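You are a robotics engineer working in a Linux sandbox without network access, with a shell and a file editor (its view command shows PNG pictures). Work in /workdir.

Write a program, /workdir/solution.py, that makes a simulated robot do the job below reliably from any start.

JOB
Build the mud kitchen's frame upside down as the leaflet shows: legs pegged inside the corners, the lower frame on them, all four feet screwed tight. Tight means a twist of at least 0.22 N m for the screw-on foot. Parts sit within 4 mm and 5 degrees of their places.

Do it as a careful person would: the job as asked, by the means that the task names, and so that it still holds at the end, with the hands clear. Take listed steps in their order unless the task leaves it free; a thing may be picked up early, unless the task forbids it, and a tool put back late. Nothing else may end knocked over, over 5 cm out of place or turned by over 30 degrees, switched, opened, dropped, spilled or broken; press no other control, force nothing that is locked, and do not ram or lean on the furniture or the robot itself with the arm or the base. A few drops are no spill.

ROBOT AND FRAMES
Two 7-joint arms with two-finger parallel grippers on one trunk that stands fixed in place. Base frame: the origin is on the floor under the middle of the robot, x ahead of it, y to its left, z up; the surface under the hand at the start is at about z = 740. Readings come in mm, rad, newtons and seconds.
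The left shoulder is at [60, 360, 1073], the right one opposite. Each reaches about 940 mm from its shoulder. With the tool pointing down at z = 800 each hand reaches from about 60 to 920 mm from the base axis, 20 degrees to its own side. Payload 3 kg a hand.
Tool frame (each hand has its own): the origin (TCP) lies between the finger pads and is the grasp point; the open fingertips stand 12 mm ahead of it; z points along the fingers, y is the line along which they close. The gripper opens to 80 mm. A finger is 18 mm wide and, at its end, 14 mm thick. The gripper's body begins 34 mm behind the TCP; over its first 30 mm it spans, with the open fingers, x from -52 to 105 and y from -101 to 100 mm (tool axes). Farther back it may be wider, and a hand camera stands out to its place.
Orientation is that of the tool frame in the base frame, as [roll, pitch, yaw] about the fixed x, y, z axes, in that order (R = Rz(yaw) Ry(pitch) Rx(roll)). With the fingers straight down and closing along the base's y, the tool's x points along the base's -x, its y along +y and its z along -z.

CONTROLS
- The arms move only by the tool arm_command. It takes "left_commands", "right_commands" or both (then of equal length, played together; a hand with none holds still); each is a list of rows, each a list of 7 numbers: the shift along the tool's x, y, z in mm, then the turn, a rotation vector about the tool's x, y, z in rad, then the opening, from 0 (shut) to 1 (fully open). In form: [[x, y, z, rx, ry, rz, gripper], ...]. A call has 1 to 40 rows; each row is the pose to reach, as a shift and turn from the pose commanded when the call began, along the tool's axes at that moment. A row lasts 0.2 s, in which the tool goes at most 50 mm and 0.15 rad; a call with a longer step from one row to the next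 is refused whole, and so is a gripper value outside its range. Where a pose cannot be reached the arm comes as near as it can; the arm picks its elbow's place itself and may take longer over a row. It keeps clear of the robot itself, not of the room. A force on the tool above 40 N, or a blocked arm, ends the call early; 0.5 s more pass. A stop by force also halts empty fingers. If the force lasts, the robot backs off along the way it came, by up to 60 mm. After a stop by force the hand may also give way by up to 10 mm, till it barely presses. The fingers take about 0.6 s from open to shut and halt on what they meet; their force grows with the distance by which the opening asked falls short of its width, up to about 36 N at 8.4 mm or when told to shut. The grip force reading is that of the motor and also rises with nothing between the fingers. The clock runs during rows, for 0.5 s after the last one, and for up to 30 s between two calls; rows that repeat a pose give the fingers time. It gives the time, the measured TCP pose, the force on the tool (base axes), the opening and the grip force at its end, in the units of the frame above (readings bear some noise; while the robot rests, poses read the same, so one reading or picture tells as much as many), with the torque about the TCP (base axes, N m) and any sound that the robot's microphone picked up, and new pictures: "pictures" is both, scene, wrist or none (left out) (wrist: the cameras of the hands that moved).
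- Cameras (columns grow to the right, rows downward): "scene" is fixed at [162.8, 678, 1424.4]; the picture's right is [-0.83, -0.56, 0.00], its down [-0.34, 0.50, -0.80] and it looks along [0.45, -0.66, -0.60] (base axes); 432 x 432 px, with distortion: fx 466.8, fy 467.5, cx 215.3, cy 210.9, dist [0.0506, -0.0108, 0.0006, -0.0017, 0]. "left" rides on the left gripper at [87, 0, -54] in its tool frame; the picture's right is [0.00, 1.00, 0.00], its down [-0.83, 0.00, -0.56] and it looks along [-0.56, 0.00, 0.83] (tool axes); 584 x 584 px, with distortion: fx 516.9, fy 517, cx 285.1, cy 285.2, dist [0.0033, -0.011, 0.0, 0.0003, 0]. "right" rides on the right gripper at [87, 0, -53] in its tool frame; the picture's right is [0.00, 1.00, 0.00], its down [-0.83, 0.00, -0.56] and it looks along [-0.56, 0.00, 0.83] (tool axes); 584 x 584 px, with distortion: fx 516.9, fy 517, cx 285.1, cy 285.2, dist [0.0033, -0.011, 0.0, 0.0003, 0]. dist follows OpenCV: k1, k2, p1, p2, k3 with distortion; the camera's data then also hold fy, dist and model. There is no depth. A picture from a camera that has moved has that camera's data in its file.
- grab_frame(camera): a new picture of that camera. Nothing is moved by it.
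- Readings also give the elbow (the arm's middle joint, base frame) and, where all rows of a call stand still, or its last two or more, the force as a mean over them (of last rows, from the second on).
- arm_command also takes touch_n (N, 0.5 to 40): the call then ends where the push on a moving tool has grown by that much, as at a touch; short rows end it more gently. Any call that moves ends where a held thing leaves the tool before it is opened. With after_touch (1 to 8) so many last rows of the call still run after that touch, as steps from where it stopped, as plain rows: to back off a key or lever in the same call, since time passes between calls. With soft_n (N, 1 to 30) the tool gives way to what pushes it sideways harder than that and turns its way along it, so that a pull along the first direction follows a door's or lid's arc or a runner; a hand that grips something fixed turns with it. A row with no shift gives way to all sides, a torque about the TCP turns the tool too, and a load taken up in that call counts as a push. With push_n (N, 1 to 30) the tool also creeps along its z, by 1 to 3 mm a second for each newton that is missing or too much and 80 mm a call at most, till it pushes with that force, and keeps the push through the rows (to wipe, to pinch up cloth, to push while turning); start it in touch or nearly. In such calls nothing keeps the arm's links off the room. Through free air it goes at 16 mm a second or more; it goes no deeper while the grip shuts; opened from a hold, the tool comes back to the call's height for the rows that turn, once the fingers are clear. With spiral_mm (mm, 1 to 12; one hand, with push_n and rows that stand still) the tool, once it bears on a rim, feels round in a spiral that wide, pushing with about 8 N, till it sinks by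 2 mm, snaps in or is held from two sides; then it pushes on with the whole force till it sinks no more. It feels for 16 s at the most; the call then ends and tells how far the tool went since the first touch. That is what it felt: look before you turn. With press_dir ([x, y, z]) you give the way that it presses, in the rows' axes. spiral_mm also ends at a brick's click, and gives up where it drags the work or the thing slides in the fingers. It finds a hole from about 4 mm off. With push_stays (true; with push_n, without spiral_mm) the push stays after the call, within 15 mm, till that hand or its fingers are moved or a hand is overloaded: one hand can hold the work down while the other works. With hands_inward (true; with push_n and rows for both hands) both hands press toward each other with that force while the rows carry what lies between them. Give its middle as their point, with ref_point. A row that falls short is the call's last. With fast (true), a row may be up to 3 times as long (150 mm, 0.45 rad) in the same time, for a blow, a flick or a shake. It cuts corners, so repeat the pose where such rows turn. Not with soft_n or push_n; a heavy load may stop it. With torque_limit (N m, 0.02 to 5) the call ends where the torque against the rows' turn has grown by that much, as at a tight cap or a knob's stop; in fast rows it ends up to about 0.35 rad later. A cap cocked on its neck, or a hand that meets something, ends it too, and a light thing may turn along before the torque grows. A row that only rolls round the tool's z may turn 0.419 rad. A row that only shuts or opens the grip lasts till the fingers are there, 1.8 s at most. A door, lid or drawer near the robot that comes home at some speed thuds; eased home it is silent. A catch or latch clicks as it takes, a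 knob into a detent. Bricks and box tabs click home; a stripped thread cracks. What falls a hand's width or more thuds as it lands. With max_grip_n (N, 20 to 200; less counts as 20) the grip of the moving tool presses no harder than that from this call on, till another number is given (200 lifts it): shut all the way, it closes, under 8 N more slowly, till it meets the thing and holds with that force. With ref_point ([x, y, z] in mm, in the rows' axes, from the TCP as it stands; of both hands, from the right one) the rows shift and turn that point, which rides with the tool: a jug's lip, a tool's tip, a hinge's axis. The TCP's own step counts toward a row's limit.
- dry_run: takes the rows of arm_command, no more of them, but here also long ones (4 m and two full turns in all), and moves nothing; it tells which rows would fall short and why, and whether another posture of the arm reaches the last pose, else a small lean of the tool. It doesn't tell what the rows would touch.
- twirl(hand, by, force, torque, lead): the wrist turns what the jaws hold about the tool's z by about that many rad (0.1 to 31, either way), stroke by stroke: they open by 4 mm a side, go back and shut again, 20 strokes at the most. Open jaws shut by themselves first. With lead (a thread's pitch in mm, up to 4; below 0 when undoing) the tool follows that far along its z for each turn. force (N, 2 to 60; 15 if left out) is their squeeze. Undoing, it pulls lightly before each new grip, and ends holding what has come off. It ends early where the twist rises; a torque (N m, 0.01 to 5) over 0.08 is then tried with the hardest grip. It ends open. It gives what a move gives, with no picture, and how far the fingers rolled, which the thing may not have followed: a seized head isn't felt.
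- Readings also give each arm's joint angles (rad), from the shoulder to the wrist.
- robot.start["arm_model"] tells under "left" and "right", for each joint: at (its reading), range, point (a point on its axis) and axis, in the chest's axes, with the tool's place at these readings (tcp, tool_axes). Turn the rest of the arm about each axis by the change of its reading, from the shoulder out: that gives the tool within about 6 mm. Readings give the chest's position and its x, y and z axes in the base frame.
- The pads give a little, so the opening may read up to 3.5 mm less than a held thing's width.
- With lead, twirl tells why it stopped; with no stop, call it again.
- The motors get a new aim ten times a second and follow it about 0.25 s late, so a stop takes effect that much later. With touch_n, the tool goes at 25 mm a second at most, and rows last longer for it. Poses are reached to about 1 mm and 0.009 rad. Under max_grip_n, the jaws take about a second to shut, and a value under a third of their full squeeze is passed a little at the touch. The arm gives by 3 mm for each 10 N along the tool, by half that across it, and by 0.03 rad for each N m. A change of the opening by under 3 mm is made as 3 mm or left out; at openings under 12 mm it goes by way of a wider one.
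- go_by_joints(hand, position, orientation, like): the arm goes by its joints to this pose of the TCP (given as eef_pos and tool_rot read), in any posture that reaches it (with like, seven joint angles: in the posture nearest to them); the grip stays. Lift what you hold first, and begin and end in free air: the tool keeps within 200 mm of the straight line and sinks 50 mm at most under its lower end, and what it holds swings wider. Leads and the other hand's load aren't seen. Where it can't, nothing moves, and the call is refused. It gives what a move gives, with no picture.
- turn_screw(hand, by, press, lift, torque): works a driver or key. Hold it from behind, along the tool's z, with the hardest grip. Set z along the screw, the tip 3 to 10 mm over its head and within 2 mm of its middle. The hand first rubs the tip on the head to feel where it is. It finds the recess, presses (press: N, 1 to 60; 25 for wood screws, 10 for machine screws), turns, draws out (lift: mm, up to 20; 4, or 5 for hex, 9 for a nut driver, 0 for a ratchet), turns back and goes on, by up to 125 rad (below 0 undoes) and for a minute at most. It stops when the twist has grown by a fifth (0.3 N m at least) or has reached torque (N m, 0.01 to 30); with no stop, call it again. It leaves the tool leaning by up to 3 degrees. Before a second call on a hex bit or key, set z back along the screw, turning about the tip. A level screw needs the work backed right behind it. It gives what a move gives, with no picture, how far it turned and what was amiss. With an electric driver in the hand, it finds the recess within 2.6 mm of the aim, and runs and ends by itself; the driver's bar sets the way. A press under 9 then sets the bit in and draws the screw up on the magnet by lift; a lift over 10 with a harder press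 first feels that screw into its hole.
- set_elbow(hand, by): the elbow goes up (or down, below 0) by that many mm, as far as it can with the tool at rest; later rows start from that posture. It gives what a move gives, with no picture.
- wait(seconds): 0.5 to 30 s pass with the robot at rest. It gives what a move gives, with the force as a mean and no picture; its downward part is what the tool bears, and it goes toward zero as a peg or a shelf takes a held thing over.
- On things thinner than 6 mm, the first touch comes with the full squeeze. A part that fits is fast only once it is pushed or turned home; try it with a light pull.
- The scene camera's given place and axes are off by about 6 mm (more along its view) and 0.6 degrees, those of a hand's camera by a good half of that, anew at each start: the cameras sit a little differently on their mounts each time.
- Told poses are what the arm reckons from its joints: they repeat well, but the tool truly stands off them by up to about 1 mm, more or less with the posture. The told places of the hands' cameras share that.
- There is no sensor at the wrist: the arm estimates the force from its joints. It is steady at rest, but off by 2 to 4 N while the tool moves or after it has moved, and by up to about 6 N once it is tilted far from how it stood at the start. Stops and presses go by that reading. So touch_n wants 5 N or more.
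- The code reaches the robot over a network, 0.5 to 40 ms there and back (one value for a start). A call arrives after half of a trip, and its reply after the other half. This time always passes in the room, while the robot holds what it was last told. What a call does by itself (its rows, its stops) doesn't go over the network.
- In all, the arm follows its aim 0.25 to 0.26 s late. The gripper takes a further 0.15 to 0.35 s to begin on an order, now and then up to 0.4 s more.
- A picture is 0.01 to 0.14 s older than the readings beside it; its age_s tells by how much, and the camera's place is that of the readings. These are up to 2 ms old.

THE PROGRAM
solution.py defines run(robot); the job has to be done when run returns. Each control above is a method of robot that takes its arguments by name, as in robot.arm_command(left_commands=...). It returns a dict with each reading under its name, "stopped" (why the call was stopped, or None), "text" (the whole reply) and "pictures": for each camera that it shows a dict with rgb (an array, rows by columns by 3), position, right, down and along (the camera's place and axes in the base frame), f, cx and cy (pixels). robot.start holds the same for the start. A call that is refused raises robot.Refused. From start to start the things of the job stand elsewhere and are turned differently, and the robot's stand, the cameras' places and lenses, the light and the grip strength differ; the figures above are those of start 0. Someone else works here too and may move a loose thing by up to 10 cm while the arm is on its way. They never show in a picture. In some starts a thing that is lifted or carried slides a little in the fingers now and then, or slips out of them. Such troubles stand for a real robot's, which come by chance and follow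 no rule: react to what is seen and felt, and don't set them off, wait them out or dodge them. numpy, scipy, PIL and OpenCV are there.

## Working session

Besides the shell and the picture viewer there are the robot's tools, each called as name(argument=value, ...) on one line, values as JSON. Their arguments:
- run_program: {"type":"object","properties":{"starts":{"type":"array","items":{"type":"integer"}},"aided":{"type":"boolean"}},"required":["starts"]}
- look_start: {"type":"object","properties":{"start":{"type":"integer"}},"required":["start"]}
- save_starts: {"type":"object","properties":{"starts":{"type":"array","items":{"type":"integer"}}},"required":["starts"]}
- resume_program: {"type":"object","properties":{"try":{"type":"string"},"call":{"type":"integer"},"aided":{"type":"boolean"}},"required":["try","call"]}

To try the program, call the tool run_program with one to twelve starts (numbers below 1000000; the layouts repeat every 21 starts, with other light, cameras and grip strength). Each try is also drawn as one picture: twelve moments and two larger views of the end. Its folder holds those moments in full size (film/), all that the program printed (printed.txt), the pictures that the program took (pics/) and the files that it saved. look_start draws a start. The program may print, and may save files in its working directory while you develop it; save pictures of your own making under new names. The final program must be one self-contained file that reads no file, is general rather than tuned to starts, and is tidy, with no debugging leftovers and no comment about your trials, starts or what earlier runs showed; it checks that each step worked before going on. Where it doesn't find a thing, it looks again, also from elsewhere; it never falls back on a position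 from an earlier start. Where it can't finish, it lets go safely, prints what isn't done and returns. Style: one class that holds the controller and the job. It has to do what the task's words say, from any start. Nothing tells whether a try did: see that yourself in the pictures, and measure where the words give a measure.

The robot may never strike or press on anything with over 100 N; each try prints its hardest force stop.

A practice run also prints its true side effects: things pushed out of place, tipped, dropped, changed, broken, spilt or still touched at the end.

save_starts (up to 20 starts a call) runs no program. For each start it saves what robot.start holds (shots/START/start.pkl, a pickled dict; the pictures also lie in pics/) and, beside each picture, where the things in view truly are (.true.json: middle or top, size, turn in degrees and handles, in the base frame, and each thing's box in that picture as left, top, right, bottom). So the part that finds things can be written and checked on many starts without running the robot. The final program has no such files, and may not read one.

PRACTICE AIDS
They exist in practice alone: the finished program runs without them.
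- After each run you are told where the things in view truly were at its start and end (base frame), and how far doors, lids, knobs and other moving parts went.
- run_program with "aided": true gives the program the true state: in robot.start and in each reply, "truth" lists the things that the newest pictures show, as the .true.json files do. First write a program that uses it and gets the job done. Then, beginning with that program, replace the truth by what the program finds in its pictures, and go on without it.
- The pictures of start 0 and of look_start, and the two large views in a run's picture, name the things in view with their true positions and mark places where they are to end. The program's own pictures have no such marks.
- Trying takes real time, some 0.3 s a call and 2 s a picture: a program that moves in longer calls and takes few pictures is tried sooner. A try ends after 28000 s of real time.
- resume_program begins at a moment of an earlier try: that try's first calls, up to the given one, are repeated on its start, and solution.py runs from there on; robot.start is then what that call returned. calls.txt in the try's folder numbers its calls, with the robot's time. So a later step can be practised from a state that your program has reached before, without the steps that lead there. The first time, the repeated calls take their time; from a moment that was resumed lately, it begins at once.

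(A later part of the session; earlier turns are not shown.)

```bash
cd /workdir && wc -l src/*.py && cat src/00_head.py src/10_motion.py
```

```text
   319 src/00_head.py
   229 src/10_motion.py
   186 src/20_vision.py
   345 src/30_find.py
   343 src/40_plan.py
   237 src/50_handle.py
   297 src/60_job.py
    32 src/70_run.py
  1988 total
"""Builds the mud kitchen's frame upside down: legs, pegs, long rails, short rails, feet.

Lengths are in mm and angles in rad. A pose is a place p and a rotation matrix R in the base frame.
Parts are found in the hand cameras' pictures by colour, and measured by fitting their edges.
"""
import contextlib
import functools
import itertools
from types import SimpleNamespace

import cv2
import numpy as np
from scipy import ndimage
from scipy.optimize import linear_sum_assignment
from scipy.spatial.transform import Rotation

HANDS = ('left', 'right')
SENSE = {'left': -1, 'right': 1}
X, Y, Z = np.eye(3)
DOWN = np.diag([-1.0, 1.0, -1.0])
DEG = np.pi / 180
NOTHING = np.zeros((0, 5, 3))

TABLE = 740.0
FRAME_TOP, FRAME_FLOOR = 66.0, 10.0
SOCKET_X, SOCKET_Y = 148.5, 88.5
LEG_WOOD, LEG_TIP, LEG_HOLE = 170.0, 199.0, 30.0
PEG_HEAD, PEG_SHAFT = 27.3, 56.0
FOOT_HEIGHT, THREAD_PITCH = 20.3, 1.25
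RAIL_LEVEL, RAIL_GRIP = 189.0, 61.0
FRAME_LIFT = 32.0
RAIL_HALF = {'long rail': SOCKET_X + 15, 'short rail': SOCKET_Y + 15}

UPPER_ARM, FOREARM, FOREARM_BEND, WRIST_OFFSET, HAND_LENGTH = 326.6, 392.8, 0.2116, 88.0, 207.0
SPANS = 250.0, UPPER_ARM + FOREARM - 8


class Record(SimpleNamespace):
    """Named values. Two records are equal only if they are the same one."""

    __eq__, __ne__, __hash__ = object.__eq__, object.__ne__, object.__hash__


def turn(vector):
    return Rotation.from_rotvec(vector).as_matrix()


def turn_of(R):
    return Rotation.from_matrix(R).as_rotvec()


def unit(v):
    return v / np.maximum(np.linalg.norm(v, axis=-1, keepdims=True), 1e-9)


def wrap(angle, period=2 * np.pi):
    return (angle + period / 2) % period - period / 2


def heading(v):
    return np.arctan2(v[1], v[0])


def first_of(plans):
    return next(filter(None, plans), None)


def points_on(lines):
    """Points spread along each of the lines, which are given by their ends."""
    return lines[:, :1] + (lines[:, 1:] - lines[:, :1]) * np.linspace(0.1, 0.9, 8)[:, None]


def pose_in(outer, p, R):
    """Poses given in the frame of something, in the base frame."""
    return outer.p + p @ outer.R.T, outer.R @ R


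def aim(yaw, tilt=0.0):
    """The tool pointing down, turned by yaw, with its tip swung by tilt away from its camera."""
    return turn(Z * yaw) @ turn(-Y * tilt) @ DOWN


def prism(outline, low, high, axis=2, smooth=False):
    """A convex solid: a counter-clockwise outline drawn out along an axis."""
    outline = np.asarray(outline, float)
    count = len(outline)
    corners = np.vstack([np.c_[outline, np.full(count, end)] for end in (low, high)])
    along = np.roll(outline, -1, 0) - outline
    normals = np.vstack([unit(np.c_[along[:, 1], -along[:, 0], np.zeros(count)]), -Z, Z])
    corners, normals = np.roll(corners, axis + 1, 1), np.roll(normals, axis + 1, 1)
    return Record(corners=corners, normals=normals, offsets=(corners @ normals.T).max(0), smooth=smooth)


def box(xs, ys, zs):
    (x0, x1), (y0, y1) = sorted(xs), sorted(ys)
    return prism([(x0, y0), (x1, y0), (x1, y1), (x0, y1)], *sorted(zs))


def rod(radius, low, high, axis=2, sides=16):
    angles = (np.arange(sides) + 0.5) * 2 * np.pi / sides
    outline = np.c_[np.cos(angles), np.sin(angles)] * radius / (np.cos(np.pi / sides) if sides < 16 else 0.99)
    return prism(outline, low, high, axis, smooth=sides >= 16)


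def depth_in(solids, points):
    """How deep each point lies in the solids; below zero outside them."""
    return np.max([(s.offsets - points @ s.normals.T).min(-1) for s in solids], 0)


def blocks_of(solids):
    """The solids' bounding blocks. A block is 5 rows: its three axes, its middle and its half sizes."""
    bounds = [(s.corners.min(0), s.corners.max(0)) for s in solids]
    return np.array([np.vstack([np.eye(3), (low + high) / 2, (high - low) / 2]) for low, high in bounds])


def blocks_at(blocks, p, R):
    """The blocks carried to one pose or to many."""
    moved = blocks[:, :4] @ np.swapaxes(R, -1, -2)[..., None, :, :]
    moved[..., 3, :] += p[..., None, :]
    return np.concatenate([moved, np.broadcast_to(blocks[:, 4:], moved[..., :1, :].shape)], -2)


def gaps(moving, fixed, far=60.0):
    """For each set of moving blocks, how near it comes to the fixed ones; below zero if they overlap."""
    if len(moving) > 150:
        return np.concatenate([gaps(moving[i:i + 150], fixed, far) for i in range(0, len(moving), 150)])
    offset = fixed[:, 3] - moving[:, :, None, 3]
    spans = [(np.abs(b[..., :3, :]) * b[..., 4, :, None]).sum(-2) for b in (moving, fixed)]
    i, j, k = np.nonzero((np.abs(offset) - spans[0][:, :, None] - spans[1]).max(-1) < far)
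    a, b = moving[i, j], fixed[k]
    crossed = np.cross(a[:, :3, None], b[:, None, :3]).reshape(-1, 9, 3)
    axes = np.concatenate([a[:, :3], b[:, :3], unit(crossed)], 1)
    extent = sum((np.abs(axes @ c[:, :3].transpose(0, 2, 1)) * c[:, None, 4]).sum(2) for c in (a, b))
    apart = np.abs((axes * offset[i, j, k][:, None]).sum(2)) - extent
    apart[np.linalg.norm(axes, axis=2) < 0.5] = -np.inf
    result = np.full(len(moving), far)
    np.minimum.at(result, i, apart.max(1))
    return result


def shape(solids, holes=(), step=5.0):
    """The solids with sample points on their outer edges and on the rims of their holes."""
    samples = []
    for solid in solids:
        count = len(solid.corners) // 2
        for i in range(count):
            j = (i + 1) % count
            edges = [(i, j, i, count), (count + i, count + j, i, count + 1)]
            if not solid.smooth:
                edges.append((j, count + j, i, j))
            for a, b, first, second in edges:
                a, b = solid.corners[a], solid.corners[b]
                pieces = max(2, round(np.linalg.norm(b - a) / step))
                for t in (np.arange(pieces) + 0.5) / pieces:
                    samples.append([a + t * (b - a), unit(b - a), solid.normals[first], solid.normals[second]])
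    samples = np.array(samples)
    points, _, first, second = samples.transpose(1, 0, 2)
    covered = [depth_in(solids, points + 0.4 * first * a + 0.4 * second * b) > 0 for a, b in ((1, -1), (-1, 1))]
    samples = list(samples[~np.any(covered, 0)])
    for centre, normal, radius in holes:
        across = np.roll(normal, 1)
        for angle in np.arange(12) * np.pi / 6:
            spoke = turn(normal * angle) @ across
            samples.append([centre + radius * spoke, np.cross(normal, spoke), normal, normal])
    corners = np.vstack([s.corners for s in solids])
    return Record(solids=solids, holes=holes, samples=np.array(samples), blocks=blocks_of(solids),
                  corners=corners, bounds=box(*zip(corners.min(0), corners.max(0))))


def part_shapes():
    signs = list(itertools.product((1, -1), repeat=2))
    walls = (FRAME_FLOOR, FRAME_TOP)
    frame = [box((-180, 180), (-120, 120), (0, FRAME_FLOOR)), box((-8, 8), (-104, 104), walls)]
    for s in (1, -1):
        frame += [box((-180, 180), (104 * s, 120 * s), walls), box((164 * s, 180 * s), (-104, 104), walls)]
    for s, t in signs:
        frame += [box((119 * s, 164 * s), (59 * t, 73 * t), walls), box((119 * s, 133 * s), (73 * t, 104 * t), walls)]
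    peg_holes = [(np.array([180 * s, SOCKET_Y * t, FRAME_FLOOR + LEG_HOLE]), X * s, 4.8) for s, t in signs]
    shapes = {
        'frame': shape(frame, peg_holes, step=8.0),
        'leg': shape([box((-15, 15), (-15, 15), (0, LEG_WOOD)), rod(4, LEG_WOOD, LEG_TIP)],
                     [(np.array([15 * s, 0, LEG_HOLE]), X * s, 4.8) for s in (1, -1)], step=4.0),
        'peg': shape([rod(10.62, -PEG_HEAD, 0, axis=0, sides=8), rod(4, 0, PEG_SHAFT - 4, axis=0),
                      rod(2, PEG_SHAFT - 0.5, PEG_SHAFT, axis=0)], step=2.5),
        'foot': shape([rod(16.9, 0, 17, sides=24), rod(15, 17, FOOT_HEIGHT, sides=24)]),
    }
    for kind, tongue in (('long rail', (-9, 0)), ('short rail', (0, 9))):
        half = RAIL_HALF[kind]
        solids = [box((31 - half, half - 31), (-15, 15), (-9, 9))]
        solids += [box((s * (half - 31), s * half), (-15, 15), tongue) for s in (1, -1)]
        holes = [(np.array([s * (half - 15), 0, z]), Z * t, 4.8) for s in (1, -1) for z, t in zip(tongue, (-1, 1))]
        shapes[kind] = shape(solids, holes, step=4.0)
    shapes['leaflet'] = shape([prism([(1, -95), (261, 55), (260, 57), (0, -93)], -210, 210, axis=1),
                               box((-93, 95), (-210, 210), (0, 1))], step=12.0)
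    board = blocks_of([box((-5, 30), (-215, 215), (5, 310))])
    shapes['leaflet'].blocks = blocks_at(board, -95 * X, turn(Y * 30 * DEG))
    return shapes


@functools.lru_cache(256)
def hand_solids(opening):
    """The two fingers and then the rest of the hand, in the tool frame."""
    half = opening / 2
    solids = [box((-9.5, 9.5), (s * half, s * (half + 15)), (-10, 12)) for s in (1, -1)]
    solids += [box((-11, 11), (s * half, s * (half + 27)), (-34, -10)) for s in (1, -1)]
    return solids + [box((-24, 24), (-101, 101), (-100, -34)), box((-53, -24), (-21, 21), (-85, -41)),
                     box((24, 100), (-17, 17), (-100, -47)), box((100, 113), (-17, 17), (-85, -53)),
                     box((-48, 48), (-92, 92), (-140, -100)), box((-50, 50), (-50, 50), (-300, -140))]


def grasp_group(points, yaws, tilts, rest=np.eye(3)):
    """Grasps from above, at these points, of a part that lies turned by rest: place, turn and tilt of each."""
    return [(point @ rest, rest.T @ aim(yaw * DEG, tilt * DEG), tilt)
            for point, yaw, tilt in itertools.product(np.array(points, float), yaws, tilts)]


def grasp_set(kind, widths, opening, fitting, fetching):
    """Tool poses in the part's frame: first those with which it can be fitted, then those that only fetch it.

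    Widths are the part's along its own axes. Grasps in which the hand would meet the part are left out.
    """
    points, turns, tilts = map(np.array, zip(*fitting, *fetching))
    fits = np.arange(len(points)) < len(fitting)
    kept = fits | (gaps(blocks_at(hand_blocks(opening)[4:], points, turns), SHAPES[kind].blocks) > 3)
    aside = np.abs(points[:, 0] if 'rail' in kind else points[:, 2] - points[0, 2])
    cost = 0.06 * aside + 12 * DEG * np.abs(tilts - tilts[0]) * fits
    return Record(widths=widths, opening=opening, p=points[kept], R=turns[kept], fits=fits[kept], cost=cost[kept])


def part_grasps():
    quarters, halves, all_round, slight = range(0, 360, 90), (0, 180), range(0, 360, 15), range(-45, 46, 15)
    grasps = {
        'frame': grasp_set('frame', (16, 16, 16), 50, grasp_group([(0, 0, 52)], (90, 270), [0]),
                           grasp_group([(0, 0, 54)], (90, 270), (-15, 15))),
        'leg': grasp_set('leg', (29.7, 29.7, 29.7), 50,
                         grasp_group([(0, 0, 168)], quarters, [0]) + grasp_group([(0, 0, 165)], quarters, (-30, -15, 15, 30)),
                         grasp_group([(0, 0, z) for z in (160, 135, 100, 60)], quarters, range(-150, 151, 15))),
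        'peg': grasp_set('peg', (21, 21, 21), 42, grasp_group([(-15, 0, 4.5)], [0], (20, 14)),
                         grasp_group([(-14, 0, 4.5)], halves, slight)),
        'foot': grasp_set('foot', (32.5, 32.5, 20), 50, grasp_group([(0, 0, 15.5)], all_round, [0]),
                          grasp_group([(0, 0, 15)], all_round, slight) + grasp_group([(0, 0, -5)], all_round, [0], FLIPPED)
                          + grasp_group([(0, 0, 9)], all_round, (-90, -75, -60, 60, 75, 90))),
    }
    for kind, half in RAIL_HALF.items():
        inner, points = half - 15 - RAIL_GRIP, [(x, 0, 6) for x in np.linspace(42 - half, half - 42, 7)]
        grasps[kind] = grasp_set(kind, (29.6, 29.6, 17.7), 42,
                                 grasp_group([(-inner, 0, 6)], [0], [0]) + grasp_group([(inner, 0, 6)], [180], [0]),
                                 [grasp for rest in (UPRIGHT, FLIPPED, ON_SIDE, ON_SIDE.T)
                                  for grasp in grasp_group(points, halves, slight, rest)])
    return grasps


def frame_seats():
    """Where each part belongs, in the frame's axes, and by which turns it looks the same there."""
    seats = []
    for s in (1, -1):
        seats += [('long rail', (0, SOCKET_Y * s, RAIL_LEVEL), 0, 2), ('short rail', (SOCKET_X * s, 0, RAIL_LEVEL), 90, 2)]
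        for y in (SOCKET_Y, -SOCKET_Y):
            seats += [('leg', (SOCKET_X * s, y, FRAME_FLOOR), 0, 2), ('foot', (SOCKET_X * s, y, RAIL_LEVEL + 9), 0, 4),
                      ('peg', (180 * s, y, FRAME_FLOOR + LEG_HOLE), 90 + 90 * s, 1)]
    return [Record(kind=kind, p=np.array(p, float), R=turn(Z * yaw * DEG), part=None, done=False, tries=0,
                   alike=turn(Z * np.arange(count)[:, None] * 2 * np.pi / count)) for kind, p, yaw, count in seats]


class Setback(Exception):
    """A step didn't work; the text tells how."""


@functools.lru_cache(256)
def hand_blocks(opening):
    return blocks_of(hand_solids(opening))


UPRIGHT, FLIPPED, ON_SIDE, ON_FACE = turn(np.array([(0, 0, 0), (180, 0, 0), (90, 0, 0), (0, 90, 0)]) * DEG)
SHAPES = part_shapes()
GRASPS = part_grasps()
BUILT = np.concatenate([blocks_of([SHAPES['frame'].bounds])]
                       + [blocks_at(SHAPES[seat.kind].blocks, seat.p, seat.R) for seat in frame_seats()])
UNKNOWN, GREEN, WOOD, RED, BLACK, PALE = range(6)
LOOKS = {'frame': [(box((-180, 180), (-120, 120), (0, FRAME_TOP)), WOOD)],
         'long rail': [(box((-163, 163), (-15, 15), (-9, 9)), WOOD)],
         'leg': [(SHAPES['leg'].solids[0], WOOD)],
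         'short rail': [(box((-103, 103), (-15, 15), (-9, 9)), WOOD)],
         'peg': [(SHAPES['peg'].solids[0], RED), (rod(5, 0, PEG_SHAFT, axis=0), WOOD)],
         'foot': [(rod(17, 0, FOOT_HEIGHT), BLACK)],
         'leaflet': [(box((-95, 95), (-210, 210), (0, 20)), None)]}
CELL, TOUCHING = 3.0, 9.0
WORKSPACE = (300, 1260), (-860, 860)
ORDER = ('leg', 'peg', 'long rail', 'short rail', 'foot')
COUNT = {'frame': 1, 'long rail': 2, 'leg': 4, 'short rail': 2, 'peg': 4, 'foot': 4}
RESTS = {'frame': [UPRIGHT], 'long rail': [UPRIGHT, FLIPPED, ON_SIDE], 'leg': [UPRIGHT, ON_SIDE],
         'short rail': [UPRIGHT, FLIPPED, ON_SIDE], 'peg': [UPRIGHT, turn(Y * 8 * DEG)], 'foot': [UPRIGHT, ON_SIDE]}
LYING = {'leg': [ON_FACE], 'long rail': RESTS['long rail'], 'short rail': RESTS['short rail']}
PERCHES = FRAME_FLOOR, 18.0, FRAME_TOP, RAIL_LEVEL + 9
ON_TABLE, ANYHOW = [5, 5, 0.1, 0.001, 0.001, 0.1], [6, 6, 6, 0.15, 0.15, 0.15]
WRIST_BLOCKS = blocks_of([box((-50, 90), (-54, 54), (-54, 54))])
FOREARM_BLOCKS = blocks_of([box((-130, 50), (30, 134), (-52, 52)), box((-270, -130), (-30, 115), (-56, 56)),
                            box((-440, -220), (-85, 85), (-60, 130))])

SURVEY = [(550, -50, 30), (350, 50, 30), (650, 50, 60), (550, 350, 60), (550, 450, -90), (650, 450, -60),
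          (650, 650, -30), (400, 600, -30)]
MEETING_PLACE = np.array([560, 0, 1120.0])
MEETING_TURNS = np.array([aim(toward * DEG, tilt * DEG) @ turn(Z * roll * DEG) for toward in range(0, 360, 30)
                          for tilt in (30, 45, 60, 75, 90) for roll in range(0, 360, 30)])
PRESS_TURNS = np.array([aim(yaw * DEG, tilt * DEG) for tilt in (0, 15, -15, 30, 42) for yaw in range(0, 360, 20)])
UNSEEN = blocks_of([box((380, 1200), (-800, 800), (TABLE, TABLE + 225))])
CAMERA_PLACE, CAMERA_AXIS = np.array([86.6, 0, -53.5]), np.array([-0.562, 0, 0.827])
IN_HAND = {'frame': [1, 2, 0.5, 0.005, 0.01, 0.01], 'leg': [2, 2, 1, 0.02, 0.02, 0.02],
           'peg': [0.01, 2, 0.01, 0.0001, 0.0001, 0.0001], 'foot': [2, 2, 0.05, 0.0005, 0.0005, 0.0001],
           'long rail': [1, 2, 0.3, 0.005, 0.02, 0.03], 'short rail': [1, 2, 0.3, 0.005, 0.02, 0.03]}
SLID = [4, 2, 4, 0.02, 0.1, 0.02]
PROBES = 2.2 * np.array([(0, 0, 0), (1, 0, 0), (-1, 0, 0), (0, 1, 0), (0, -1, 0), (1, 1, 0), (-1, -1, 0), (1, -1, 0),
                         (-1, 1, 0), (0, 2, 0), (0, -2, 0)])
PEG_PROBES = (0, 0), (2.5, 0), (-2.5, 0), (1.5, 2.5), (1.5, -2.5), (5, 0)
LEAST_QUALITY = {'frame': 0.5, 'leg': 0.5, 'peg': 0.3, 'long rail': 0.25, 'short rail': 0.25, 'foot': 0.5}
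STROKE, FOOT_TWIST = 5.3, 0.3
MOST_STEPS, MOST_SETBACKS, MOST_STALLS, MOST_TRIES = 120, 16, 5, 3


class Builder:
    """The controller and the job."""

    def __init__(self, robot):
        self.robot = robot
        self.now = robot.start
        self.arms = robot.start['arm_model']
        self.shoulder = {hand: np.add(self.arms[hand]['point'][0], robot.start['chest position']) for hand in HANDS}
        self.opening = {hand: self.width(hand) for hand in HANDS}
        self.mount = {hand: np.zeros(6) for hand in HANDS}
        self.bias = {hand: np.zeros(3) for hand in HANDS}
        self.held = {hand: None for hand in HANDS}
        self.table_tint = {}
        self.parts = []
        self.table_top = self.table_area = None
        self.frame = None
        self.seats = frame_seats()
        self.work_pose, self.sited = None, False
        self.failures = []
        self.unseen = UNSEEN
        self.attempt = None

    # ---------------------------------------------------------------- readings and plain moves

    def tool(self, hand):
        return (self.now[hand + '_eef_pos'] + self.bias[hand],
                Rotation.from_euler('xyz', self.now[hand + '_tool_rot']).as_matrix())

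    def width(self, hand):
        return float(self.now[hand + '_grip_width'])

    def force(self, hand):
        return np.array(self.now[hand + '_contact_force'])

    def take(self, reply):
        """Keeps a reply's readings, and lets what the hands hold ride along."""
        self.now = reply
        for hand, part in self.held.items():
            if part is not None:
                p, R = self.tool(hand)
                part.p, part.R = p + R @ part.in_hand[0], R @ part.in_hand[1]
        return reply['stopped']

    def rows(self, hand, places, turns):
        p, R = self.tool(hand)
        opening = np.full(len(places), np.clip(self.opening[hand] / 80, 0, 1))
        return np.c_[(places - p) @ R, turn_of(R.T @ turns), opening].tolist()

    def follow(self, hand, places, turns, **options):
        """Runs through the poses, one a row. Returns why the arm stopped early, if it did."""
        while len(places):
            swing = np.linalg.norm(turn_of(self.tool(hand)[1].T @ turns[:40]), axis=1)
            count = int(np.argmax(np.r_[swing, np.inf] > 2.9))
            rows = self.rows(hand, places[:count], turns[:count])
            stopped = self.take(self.robot.arm_command(**{hand + '_commands': rows}, **options))
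            if stopped:
                return stopped
            places, turns = places[count:], turns[count:]
        return None

    @staticmethod
    def line(start, end, step=42.0, spin=0.0):
        """Poses from start to end, at most step apart; spin is the part of the turn that is about the vertical."""
        (p0, R0), (p1, R1) = start, end
        rest = turn_of(R0.T @ turn(-Z * spin) @ R1)
        count = int(max(np.linalg.norm(p1 - p0) / step, (np.linalg.norm(rest) + abs(spin)) / 0.135)) + 1
        t = np.arange(1, count + 1)[:, None] / count
        return p0 + t * (p1 - p0), turn(t * spin * Z) @ R0 @ turn(t * rest)

    def move(self, hand, p, R=None, step=42.0, **options):
        here = self.tool(hand)
        return self.follow(hand, *self.line(here, (p, here[1] if R is None else R), step), **options)

    def shift(self, hand, by, step=42.0, **options):
        return self.move(hand, self.tool(hand)[0] + by, step=step, **options)

    def set_jaws(self, hand, opening, **options):
        self.opening[hand] = opening
        return self.shift(hand, np.zeros(3), **options)

    def roll(self, hand, angle, lead=0.0):
        """Turns the tool about its own axis, and advances it by lead for each full turn."""
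        count = int(abs(angle) / 0.41) + 1
        rows = [[0, 0, lead * part / (2 * np.pi), 0, 0, part, self.opening[hand] / 80]
                for part in (angle * (i + 1) / count for i in range(count))]
        return self.take(self.robot.arm_command(**{hand + '_commands': rows}))

    def wind_back(self, hand):
        """Rolls the wrist to where it has most of its turn before it."""
        self.roll(hand, self.twist_range(hand)[0] + 0.15 - SENSE[hand] * self.now[hand + '_joint angles'][6])

    # ---------------------------------------------------------------- reach and room

    def posture(self, hand, p, R):
        """The elbow-up posture at one pose or many. Its slack, in mm, is below zero where the arm can't do it."""
        shoulder = self.shoulder[hand]
        z = R[..., 2]
        flange = p - HAND_LENGTH * z
        forearm = (flange - shoulder) * (1, 1, 0)
        for _ in range(8):
            out = unit(forearm - z * (forearm * z).sum(-1, keepdims=True))
            wrist = flange - WRIST_OFFSET * out
            span = np.linalg.norm(wrist - shoulder, axis=-1, keepdims=True)
            ahead = (wrist - shoulder) / span
            above = unit(Z - ahead * ahead[..., 2:])
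            length = span.clip(200, UPPER_ARM + FOREARM)
            lift = np.arccos(np.clip((UPPER_ARM ** 2 + length ** 2 - FOREARM ** 2) / (2 * UPPER_ARM * length), -1, 1))
            elbow = shoulder + UPPER_ARM * (ahead * np.cos(lift) + above * np.sin(lift))
            dip = np.arcsin(UPPER_ARM * np.sin(lift) / FOREARM) - FOREARM_BEND
            forearm = ahead * np.cos(dip) - above * np.sin(dip)
        bend = np.arccos(np.clip((forearm * z).sum(-1), -1, 1))
        low, high = self.twist_range(hand)
        twist = np.arctan2((out * R[..., 1]).sum(-1), -(out * R[..., 0]).sum(-1))
        twist = wrap(twist - (low + high) / 2) + (low + high) / 2
        span = span[..., 0]
        slack = np.min([SPANS[1] - span, span - SPANS[0], 300 * (bend - 0.25),
                        300 * (twist - low - 0.12), 300 * (high - 0.12 - twist),
                        300 * ((unit(out * (1, 1, 0)) * ahead).sum(-1) - 0.2)], 0)
        return Record(slack=slack, span=span, twist=twist, forearm=forearm, wrist=wrist, out=out,
                      azimuth=np.arctan2(out[..., 1], out[..., 0]))

    def within_reach(self, hand, p, R):
        """The place, shifted level toward or away from the shoulder as far as the arm's length asks."""
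        span = self.posture(hand, p, R).span
        return p + unit((self.shoulder[hand] - p) * (1, 1, 0)) * 1.1 * (span - np.clip(span, SPANS[0] + 5, SPANS[1] - 10))

    def arm_blocks(self, hand, places, turns, opening):
        """The blocks that hand, wrist and forearm fill at these poses."""
        posture = self.posture(hand, places, turns)
        inward = np.cross(posture.out, turns[..., 2]) * SENSE[hand]
        blocks = [blocks_at(hand_blocks(round(opening)), places, turns)]
        for shape_blocks, along in ((WRIST_BLOCKS, posture.out), (FOREARM_BLOCKS, posture.forearm)):
            blocks.append(blocks_at(shape_blocks, posture.wrist, np.stack([along, inward, np.cross(along, inward)], -1)))
        return np.concatenate(blocks, 1)

    def obstacles(self, without=(), parts=None):
        blocks = [blocks_at(SHAPES[part.kind].blocks, part.p, part.R)
                  for part in (self.parts if parts is None else parts) if part not in without]
        return np.concatenate(blocks + [NOTHING])

    def room(self, hand, places, turns):
        """How clear the arm and its load stay of all else at each of these poses."""
        other = self.other(hand)
        fixed = self.obstacles(without=[self.held[hand]])
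        p, R = self.tool(other)
        fixed = np.concatenate([fixed, self.unseen, self.arm_blocks(other, p[None], R[None], self.width(other))[0]])
        moving = self.arm_blocks(hand, places, turns, max(self.width(hand), self.opening[hand]))
        part = self.held[hand]
        if part is not None:
            load = blocks_at(SHAPES[part.kind].blocks, places + turns @ part.in_hand[0], turns @ part.in_hand[1])
            moving = np.concatenate([moving, load], 1)
        return np.minimum(gaps(moving, fixed), self.headroom(moving))

    @staticmethod
    def headroom(blocks):
        """How far each set of blocks stays above the table."""
        return (blocks[..., 3, 2] - (np.abs(blocks[..., :3, 2]) * blocks[..., 4, :]).sum(-1)).min(-1) - TABLE

    @staticmethod
    def other(hand):
        return HANDS[1 - HANDS.index(hand)]

    def twist_range(self, hand):
        return np.sort(np.multiply(self.arms[hand]['range'][6], SENSE[hand]))

    def upright(self, hand, p, twist):
        """The tool pointing down, as near to the place as the arm reaches, with the wrist rolled so."""
        p = self.within_reach(hand, p, DOWN)
        return p, turn(Z * (self.posture(hand, p, DOWN).twist - twist)) @ DOWN

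    def detours(self, hand, start, goal):
        """Lists of poses that lead from start to goal, the low and direct ones first."""
        yield [start, goal]
        ends, low = (start, goal), max(start[0][2], goal[0][2])
        twists = np.clip([self.posture(hand, *end).twist for end in ends], *(self.twist_range(hand) + (0.5, -0.5)))
        for by_hub, height in itertools.product((False, True), np.r_[low, low + 8, low + 30:1220:30]):
            hub = [self.upright(hand, np.array([500, -250 * SENSE[hand], height]), twist) for twist in twists] * by_hub
            first, last = ((self.within_reach(hand, np.r_[p[:2], height], R), R) for p, R in ends)
            yield [start, first, *hub, last, goal]
            if max(R[2, 2] for _, R in ends) > -0.99:
                rise, fall = ((np.r_[p[:2], min(height, p[2] + 30)], R) for p, R in ends)
                first, last = (self.upright(hand, np.r_[p[:2], height], twist) for (p, _), twist in zip(ends, twists))
                yield [start, rise, first, *hub, last, fall, goal]

    def route(self, hand, goal):
        """The poses of a clear way from here to the goal, or None. Only near its ends may it be tight."""
        def poses(stops, step):
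            pieces = [self.line(a, b, step, self.spin(hand, a, b)) for a, b in zip(stops, stops[1:])]
            return [np.concatenate(x) for x in zip(*pieces)]

        start, narrow = self.tool(hand), None
        ends = np.array([start[0], goal[0]]), np.array([start[1], goal[1]])
        near_ends = np.minimum(self.room(hand, *ends) - 1, 6)
        slack = min(0, self.posture(hand, *ends).slack.min()) - 4
        for stops in self.detours(hand, start, goal):
            places, turns = poses(stops, 12.0)
            if self.posture(hand, places, turns).slack.min() > slack:
                needed = np.min([room + 0.25 * np.linalg.norm((places - p)[:, :2], axis=1)
                                 + 25 * np.linalg.norm(turn_of(R.T @ turns), axis=1)
                                 for room, p, R in zip(near_ends, *ends)], 0)
                room = self.room(hand, places, turns)
                if np.all(room > np.minimum(needed, 22)):
                    return poses(stops, 42.0)
                if narrow is None and np.all(room > np.minimum(needed, 9)):
                    narrow = poses(stops, 25.0)
        return narrow

    def spin(self, hand, start, end):
        """The turn about the vertical from start to end, the way round that the wrist allows."""
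        a, b = self.posture(hand, *start), self.posture(hand, *end)
        expected = b.azimuth - a.azimuth - (b.twist - a.twist)
        *_, sine, cosine = Rotation.from_matrix(end[1] @ start[1].T).as_quat()
        return expected + wrap(2 * np.arctan2(sine, cosine) - expected)

    def travel(self, hand, p, R):
        """Goes through free air to the pose. Tells whether it got there."""
        way = self.route(hand, (p, R))
        if way is None or self.follow(hand, *way):
            return False
        here, facing = self.tool(hand)
        return np.linalg.norm(here - p) < 10 and np.linalg.norm(turn_of(facing.T @ R)) < 0.06

    def look(self, hand):
        """Takes a picture, and brings the hand's readings into line with the camera's told place."""
        view = self.make_view(hand, self.robot.grab_frame(camera=hand)['pictures'][hand])
        p, R = self.tool(hand)
        self.bias[hand] += 0.25 * (view.told_p - p - R @ CAMERA_PLACE)
        return view
```

```bash
cd /workdir && cat src/20_vision.py
```

```text
    # ---------------------------------------------------------------- pictures and edge fitting

    def make_view(self, hand, picture):
        rgb = np.ascontiguousarray(picture['rgb'][:, :, :3])
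        axes = np.array([picture['right'], picture['down'], picture['along']], float).T
        left, _, right = np.linalg.svd(axes)
        lens = np.array([picture['f'], picture.get('fy', picture['f']), picture['cx'], picture['cy']], float)
        return Record(hand=hand, rgb=rgb, image=cv2.GaussianBlur(rgb, (0, 0), 0.6),
                      told_p=np.array(picture['position'], float), told_R=left @ right, lens=lens,
                      dist=np.array(picture.get('dist', np.zeros(5)), float), offset=np.zeros(6),
                      hands={h: (*self.tool(h), self.width(h)) for h in HANDS}, labels=None)

    def camera(self, view):
        """The camera's pose, corrected by what is known of its mount."""
        fix = self.mount[view.hand] + view.offset
        return view.told_p + view.told_R @ fix[:3], view.told_R @ turn(fix[3:])

    def project(self, view, points):
        """Pixels and depths of points."""
        p, R = self.camera(view)
        local = (points - p) @ R
        depth = local[..., 2]
        xy = np.clip(local[..., :2] / np.maximum(depth, 1.0)[..., None], -2, 2)
        x, y = xy[..., 0], xy[..., 1]
        k1, k2, p1, p2, _ = view.dist
        r2 = np.minimum(x * x + y * y, 1.0)
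        gain = 1 + k1 * r2 + k2 * r2 * r2
        bent = np.stack([x * gain + 2 * p1 * x * y + p2 * (r2 + 2 * x * x),
                         y * gain + p1 * (r2 + 2 * y * y) + 2 * p2 * x * y], -1)
        return bent * view.lens[:2] + view.lens[2:], depth

    def in_picture(self, view, pixels, depth, border=3):
        rows, columns = view.rgb.shape[:2]
        return (depth > 25) & np.all((pixels > border) & (pixels < np.array([columns, rows]) - 1 - border), -1)

    @staticmethod
    def behind(solids, p, R, points, eye, margin):
        """Which points the solids at this pose, grown by margin, hide from the eye."""
        points, eye = (points - p) @ R, (eye - p) @ R
        hidden = np.zeros(len(points), bool)
        for solid in solids:
            start = points @ solid.normals.T - solid.offsets - margin
            rate = eye @ solid.normals.T - solid.offsets - margin - start
            cross = -start / np.where(np.abs(rate) < 1e-9, 1e-9, rate)
            enter = np.where(rate <= -1e-9, cross, 0).max(1).clip(0)
            hidden |= enter < np.where(rate > -1e-9, cross, 1).min(1).clip(max=1)
        return hidden

    def hidden(self, view, points, part=None, others=None):
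        """Which points are hidden by the hands, by other parts or by their own part."""
        eye = self.camera(view)[0]
        hidden = np.zeros(len(points), bool)
        if not len(points):
            return hidden
        for hand, (p, R, width) in view.hands.items():
            solids = hand_solids(round(width - 3))
            hidden |= self.behind(solids[:4] if hand == view.hand else solids, p, R, points, eye, 2.0)
        for other in self.parts if others is None else others:
            model = SHAPES[other.kind]
            if other is not part and self.behind([model.bounds], other.p, other.R, points, eye, 0.7).any():
                hidden |= self.behind(model.solids, other.p, other.R, points, eye, 0.7)
        if part is not None:
            hidden |= self.behind(SHAPES[part.kind].solids, part.p, part.R, points, eye, -0.15)
        return hidden

    def visible_edges(self, view, part, others=None):
        """Points on the part's edges that the view shows, with the edges' directions."""
        model = SHAPES[part.kind]
        eye = (self.camera(view)[0] - part.p) @ part.R
        points, tangents, first, second = model.samples.transpose(1, 0, 2)
        sight = unit(eye - points)
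        faces = np.array([(sight * first).sum(1), (sight * second).sum(1)])
        facing = faces.max(0) > 0.05
        if part.kind == 'foot':
            facing &= faces.min(0) < 0
        points, tangents = [points[facing]], [tangents[facing]]
        for solid in model.solids:
            if solid.smooth:
                low, high = (half.mean(0) for half in np.split(solid.corners, 2))
                axis, radius = solid.normals[-1], solid.offsets[0] - low @ solid.normals[0] + 0.03
                towards = eye - low - axis * ((eye - low) @ axis)
                lean = min(0.9, radius / np.linalg.norm(towards))
                line = low + (high - low) * np.linspace(0.1, 0.9, int(np.linalg.norm(high - low) / 2.5))[:, None]
                for side in (1, -1):
                    spoke = unit(towards) * lean + side * np.sqrt(1 - lean ** 2) * np.cross(axis, unit(towards))
                    points.append(line + radius * spoke)
                    tangents.append(np.tile(axis, (len(line), 1)))
        points, tangents = np.vstack(points), np.vstack(tangents)
        world = points @ part.R.T + part.p
        shown = self.in_picture(view, *self.project(view, world), border=6)
        shown[shown] = ~self.hidden(view, world[shown], part, others)
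        return points[shown], tangents[shown]

    def match_edges(self, view, part, reach, others=None):
        """Looks across each modelled edge, up to reach pixels, for the edge in the picture."""
        points, tangents = self.visible_edges(view, part, others)
        world = points @ part.R.T + part.p
        pixels, depth = self.project(view, world)
        zoom = np.clip(300 / np.median(depth), 1, 3) if len(points) else 1
        reach *= zoom
        along = unit(self.project(view, world + tangents @ part.R.T * 0.5)[0] - pixels)
        across = along[:, ::-1] * (1, -1)
        steps = np.arange(-np.ceil(reach) - 1.5, np.ceil(reach) + 1.6, 0.5)
        match = Record(view=view, part=part, points=points, tangents=tangents, across=across, zoom=zoom,
                       target=pixels, weight=np.zeros(0))
        if not len(points):
            return match
        profile = 0
        for shift in (-1, 0, 1):
            where = (pixels + shift * along)[:, None] + across[:, None] * steps[:, None]
            profile += cv2.remap(view.image, where.astype(np.float32), None, cv2.INTER_LINEAR,
                                 borderMode=cv2.BORDER_REPLICATE) / 3.0
        change = profile[:, 2:] - profile[:, :-2]
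        level = profile[:, 1:-1].mean(2, keepdims=True)
        tint = change - change.mean(2, keepdims=True)
        slope = np.sqrt((change ** 2).mean(2) + 4 * (tint ** 2).mean(2)) * np.sqrt(128 / (level[..., 0] + 20))
        middle = slope[:, 1:-1]
        peak = (middle >= slope[:, :-2]) & (middle > slope[:, 2:])
        best = (peak * np.sqrt(middle) * np.exp(-0.5 * (steps[2:-2] / reach) ** 2 / 0.6)).argmax(1)
        row = np.arange(len(points))
        before, top, after = slope[row, best], slope[row, best + 1], slope[row, best + 2]
        offset = steps[best + 2] + 0.25 * ((before - after) / np.minimum(before - 2 * top + after, -1e-3)).clip(-2, 2)
        match.target = pixels + across * offset[:, None]
        match.weight = peak[row, best] * np.clip((top - 3) / 12, 0, 1) / zoom
        return match

    def edge_errors(self, match):
        world = match.points @ match.part.R.T + match.part.p
        return world, ((self.project(match.view, world)[0] - match.target) * match.across).sum(1)

    def fit(self, parts, views, spreads, reaches=(6, 3, 2), others=None, cameras=False):
        """Moves the parts until their edges lie on those in the views, and rates each part's fit.

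        A spread tells how far its part may stray from where it is now: three shifts and three turns
        in base axes, or their covariance. With cameras, the cameras' mounts are fitted too.
        """
        blocks = [np.diag(np.square(s)) if np.ndim(s) == 1 else s for s in spreads]
        if cameras:
            blocks += [np.diag(np.square([3, 3, 3, 0.005, 0.005, 0.005]))] * 2
            blocks += [np.diag(np.square([0.4, 0.4, 0.4, 0.0004, 0.0004, 0.0004]))] * len(views)
        size = 6 * len(blocks)
        prior = np.zeros((size, size))
        for i, block in enumerate(blocks):
            prior[6 * i:6 * i + 6, 6 * i:6 * i + 6] = np.linalg.inv(block)
        state = np.zeros((len(blocks), 6))
        if cameras:
            state[len(parts):] = [self.mount[h] for h in HANDS] + [v.offset for v in views]
        for reach in reaches:
            matches = [(i, k, self.match_edges(view, part, reach, others))
                       for i, part in enumerate(parts) for k, view in enumerate(views)]
            for scale in (0.6, 0.4, 0.3, 0.25):
                normal, gradient = prior.copy(), prior @ state.ravel()
                for i, k, match in matches:
                    if len(match.points) < 4:
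                        continue
                    world, error = self.edge_errors(match)
                    eye, R = self.camera(match.view)
                    local = (world - eye) @ R
                    pull = match.across * match.view.lens[:2] / local[:, 2:]
                    pull = np.c_[pull, -(pull * local[:, :2]).sum(1) / local[:, 2]]
                    jacobian = np.c_[pull @ R.T, np.cross(world - match.part.p, pull @ R.T)]
                    used = [i]
                    if cameras:
                        by_camera = -np.c_[pull, np.cross(local, pull)]
                        jacobian = np.c_[jacobian, by_camera, by_camera]
                        used += [len(parts) + HANDS.index(match.view.hand), len(parts) + 2 + k]
                    weight = match.weight / (1 + (error / (scale * reach * match.zoom)) ** 2) ** 2
                    index = (6 * np.array(used)[:, None] + np.arange(6)).ravel()
                    normal[np.ix_(index, index)] += jacobian.T @ (jacobian * weight[:, None])
                    gradient[index] += jacobian.T @ (weight * error)
                step = -np.linalg.solve(normal, gradient).reshape(-1, 6)
                state += step
                for part, move in zip(parts, step):
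                    part.p, part.R = part.p + move[:3], turn(move[3:]) @ part.R
                if cameras:
                    self.mount = dict(zip(HANDS, state[len(parts):].copy()))
                    for view, offset in zip(views, state[len(parts) + 2:].copy()):
                        view.offset = offset
        for i, part in enumerate(parts):
            own = [match for j, _, match in matches if j == i]
            good = np.concatenate([(np.abs(self.edge_errors(m)[1]) < 1.2 * m.zoom) & (m.weight * m.zoom > 0.1)
                                   for m in own])
            lengthwise = np.concatenate([np.abs(m.tangents[:, 0]) > 0.99 for m in own])
            split = 'rail' in part.kind and min(lengthwise.sum(), (~lengthwise).sum()) >= 4
            groups = [good[lengthwise], good[~lengthwise]] if split else [good]
            part.support, part.quality = int(good.sum()), min(group.sum() / max(len(group), 1) for group in groups)
```

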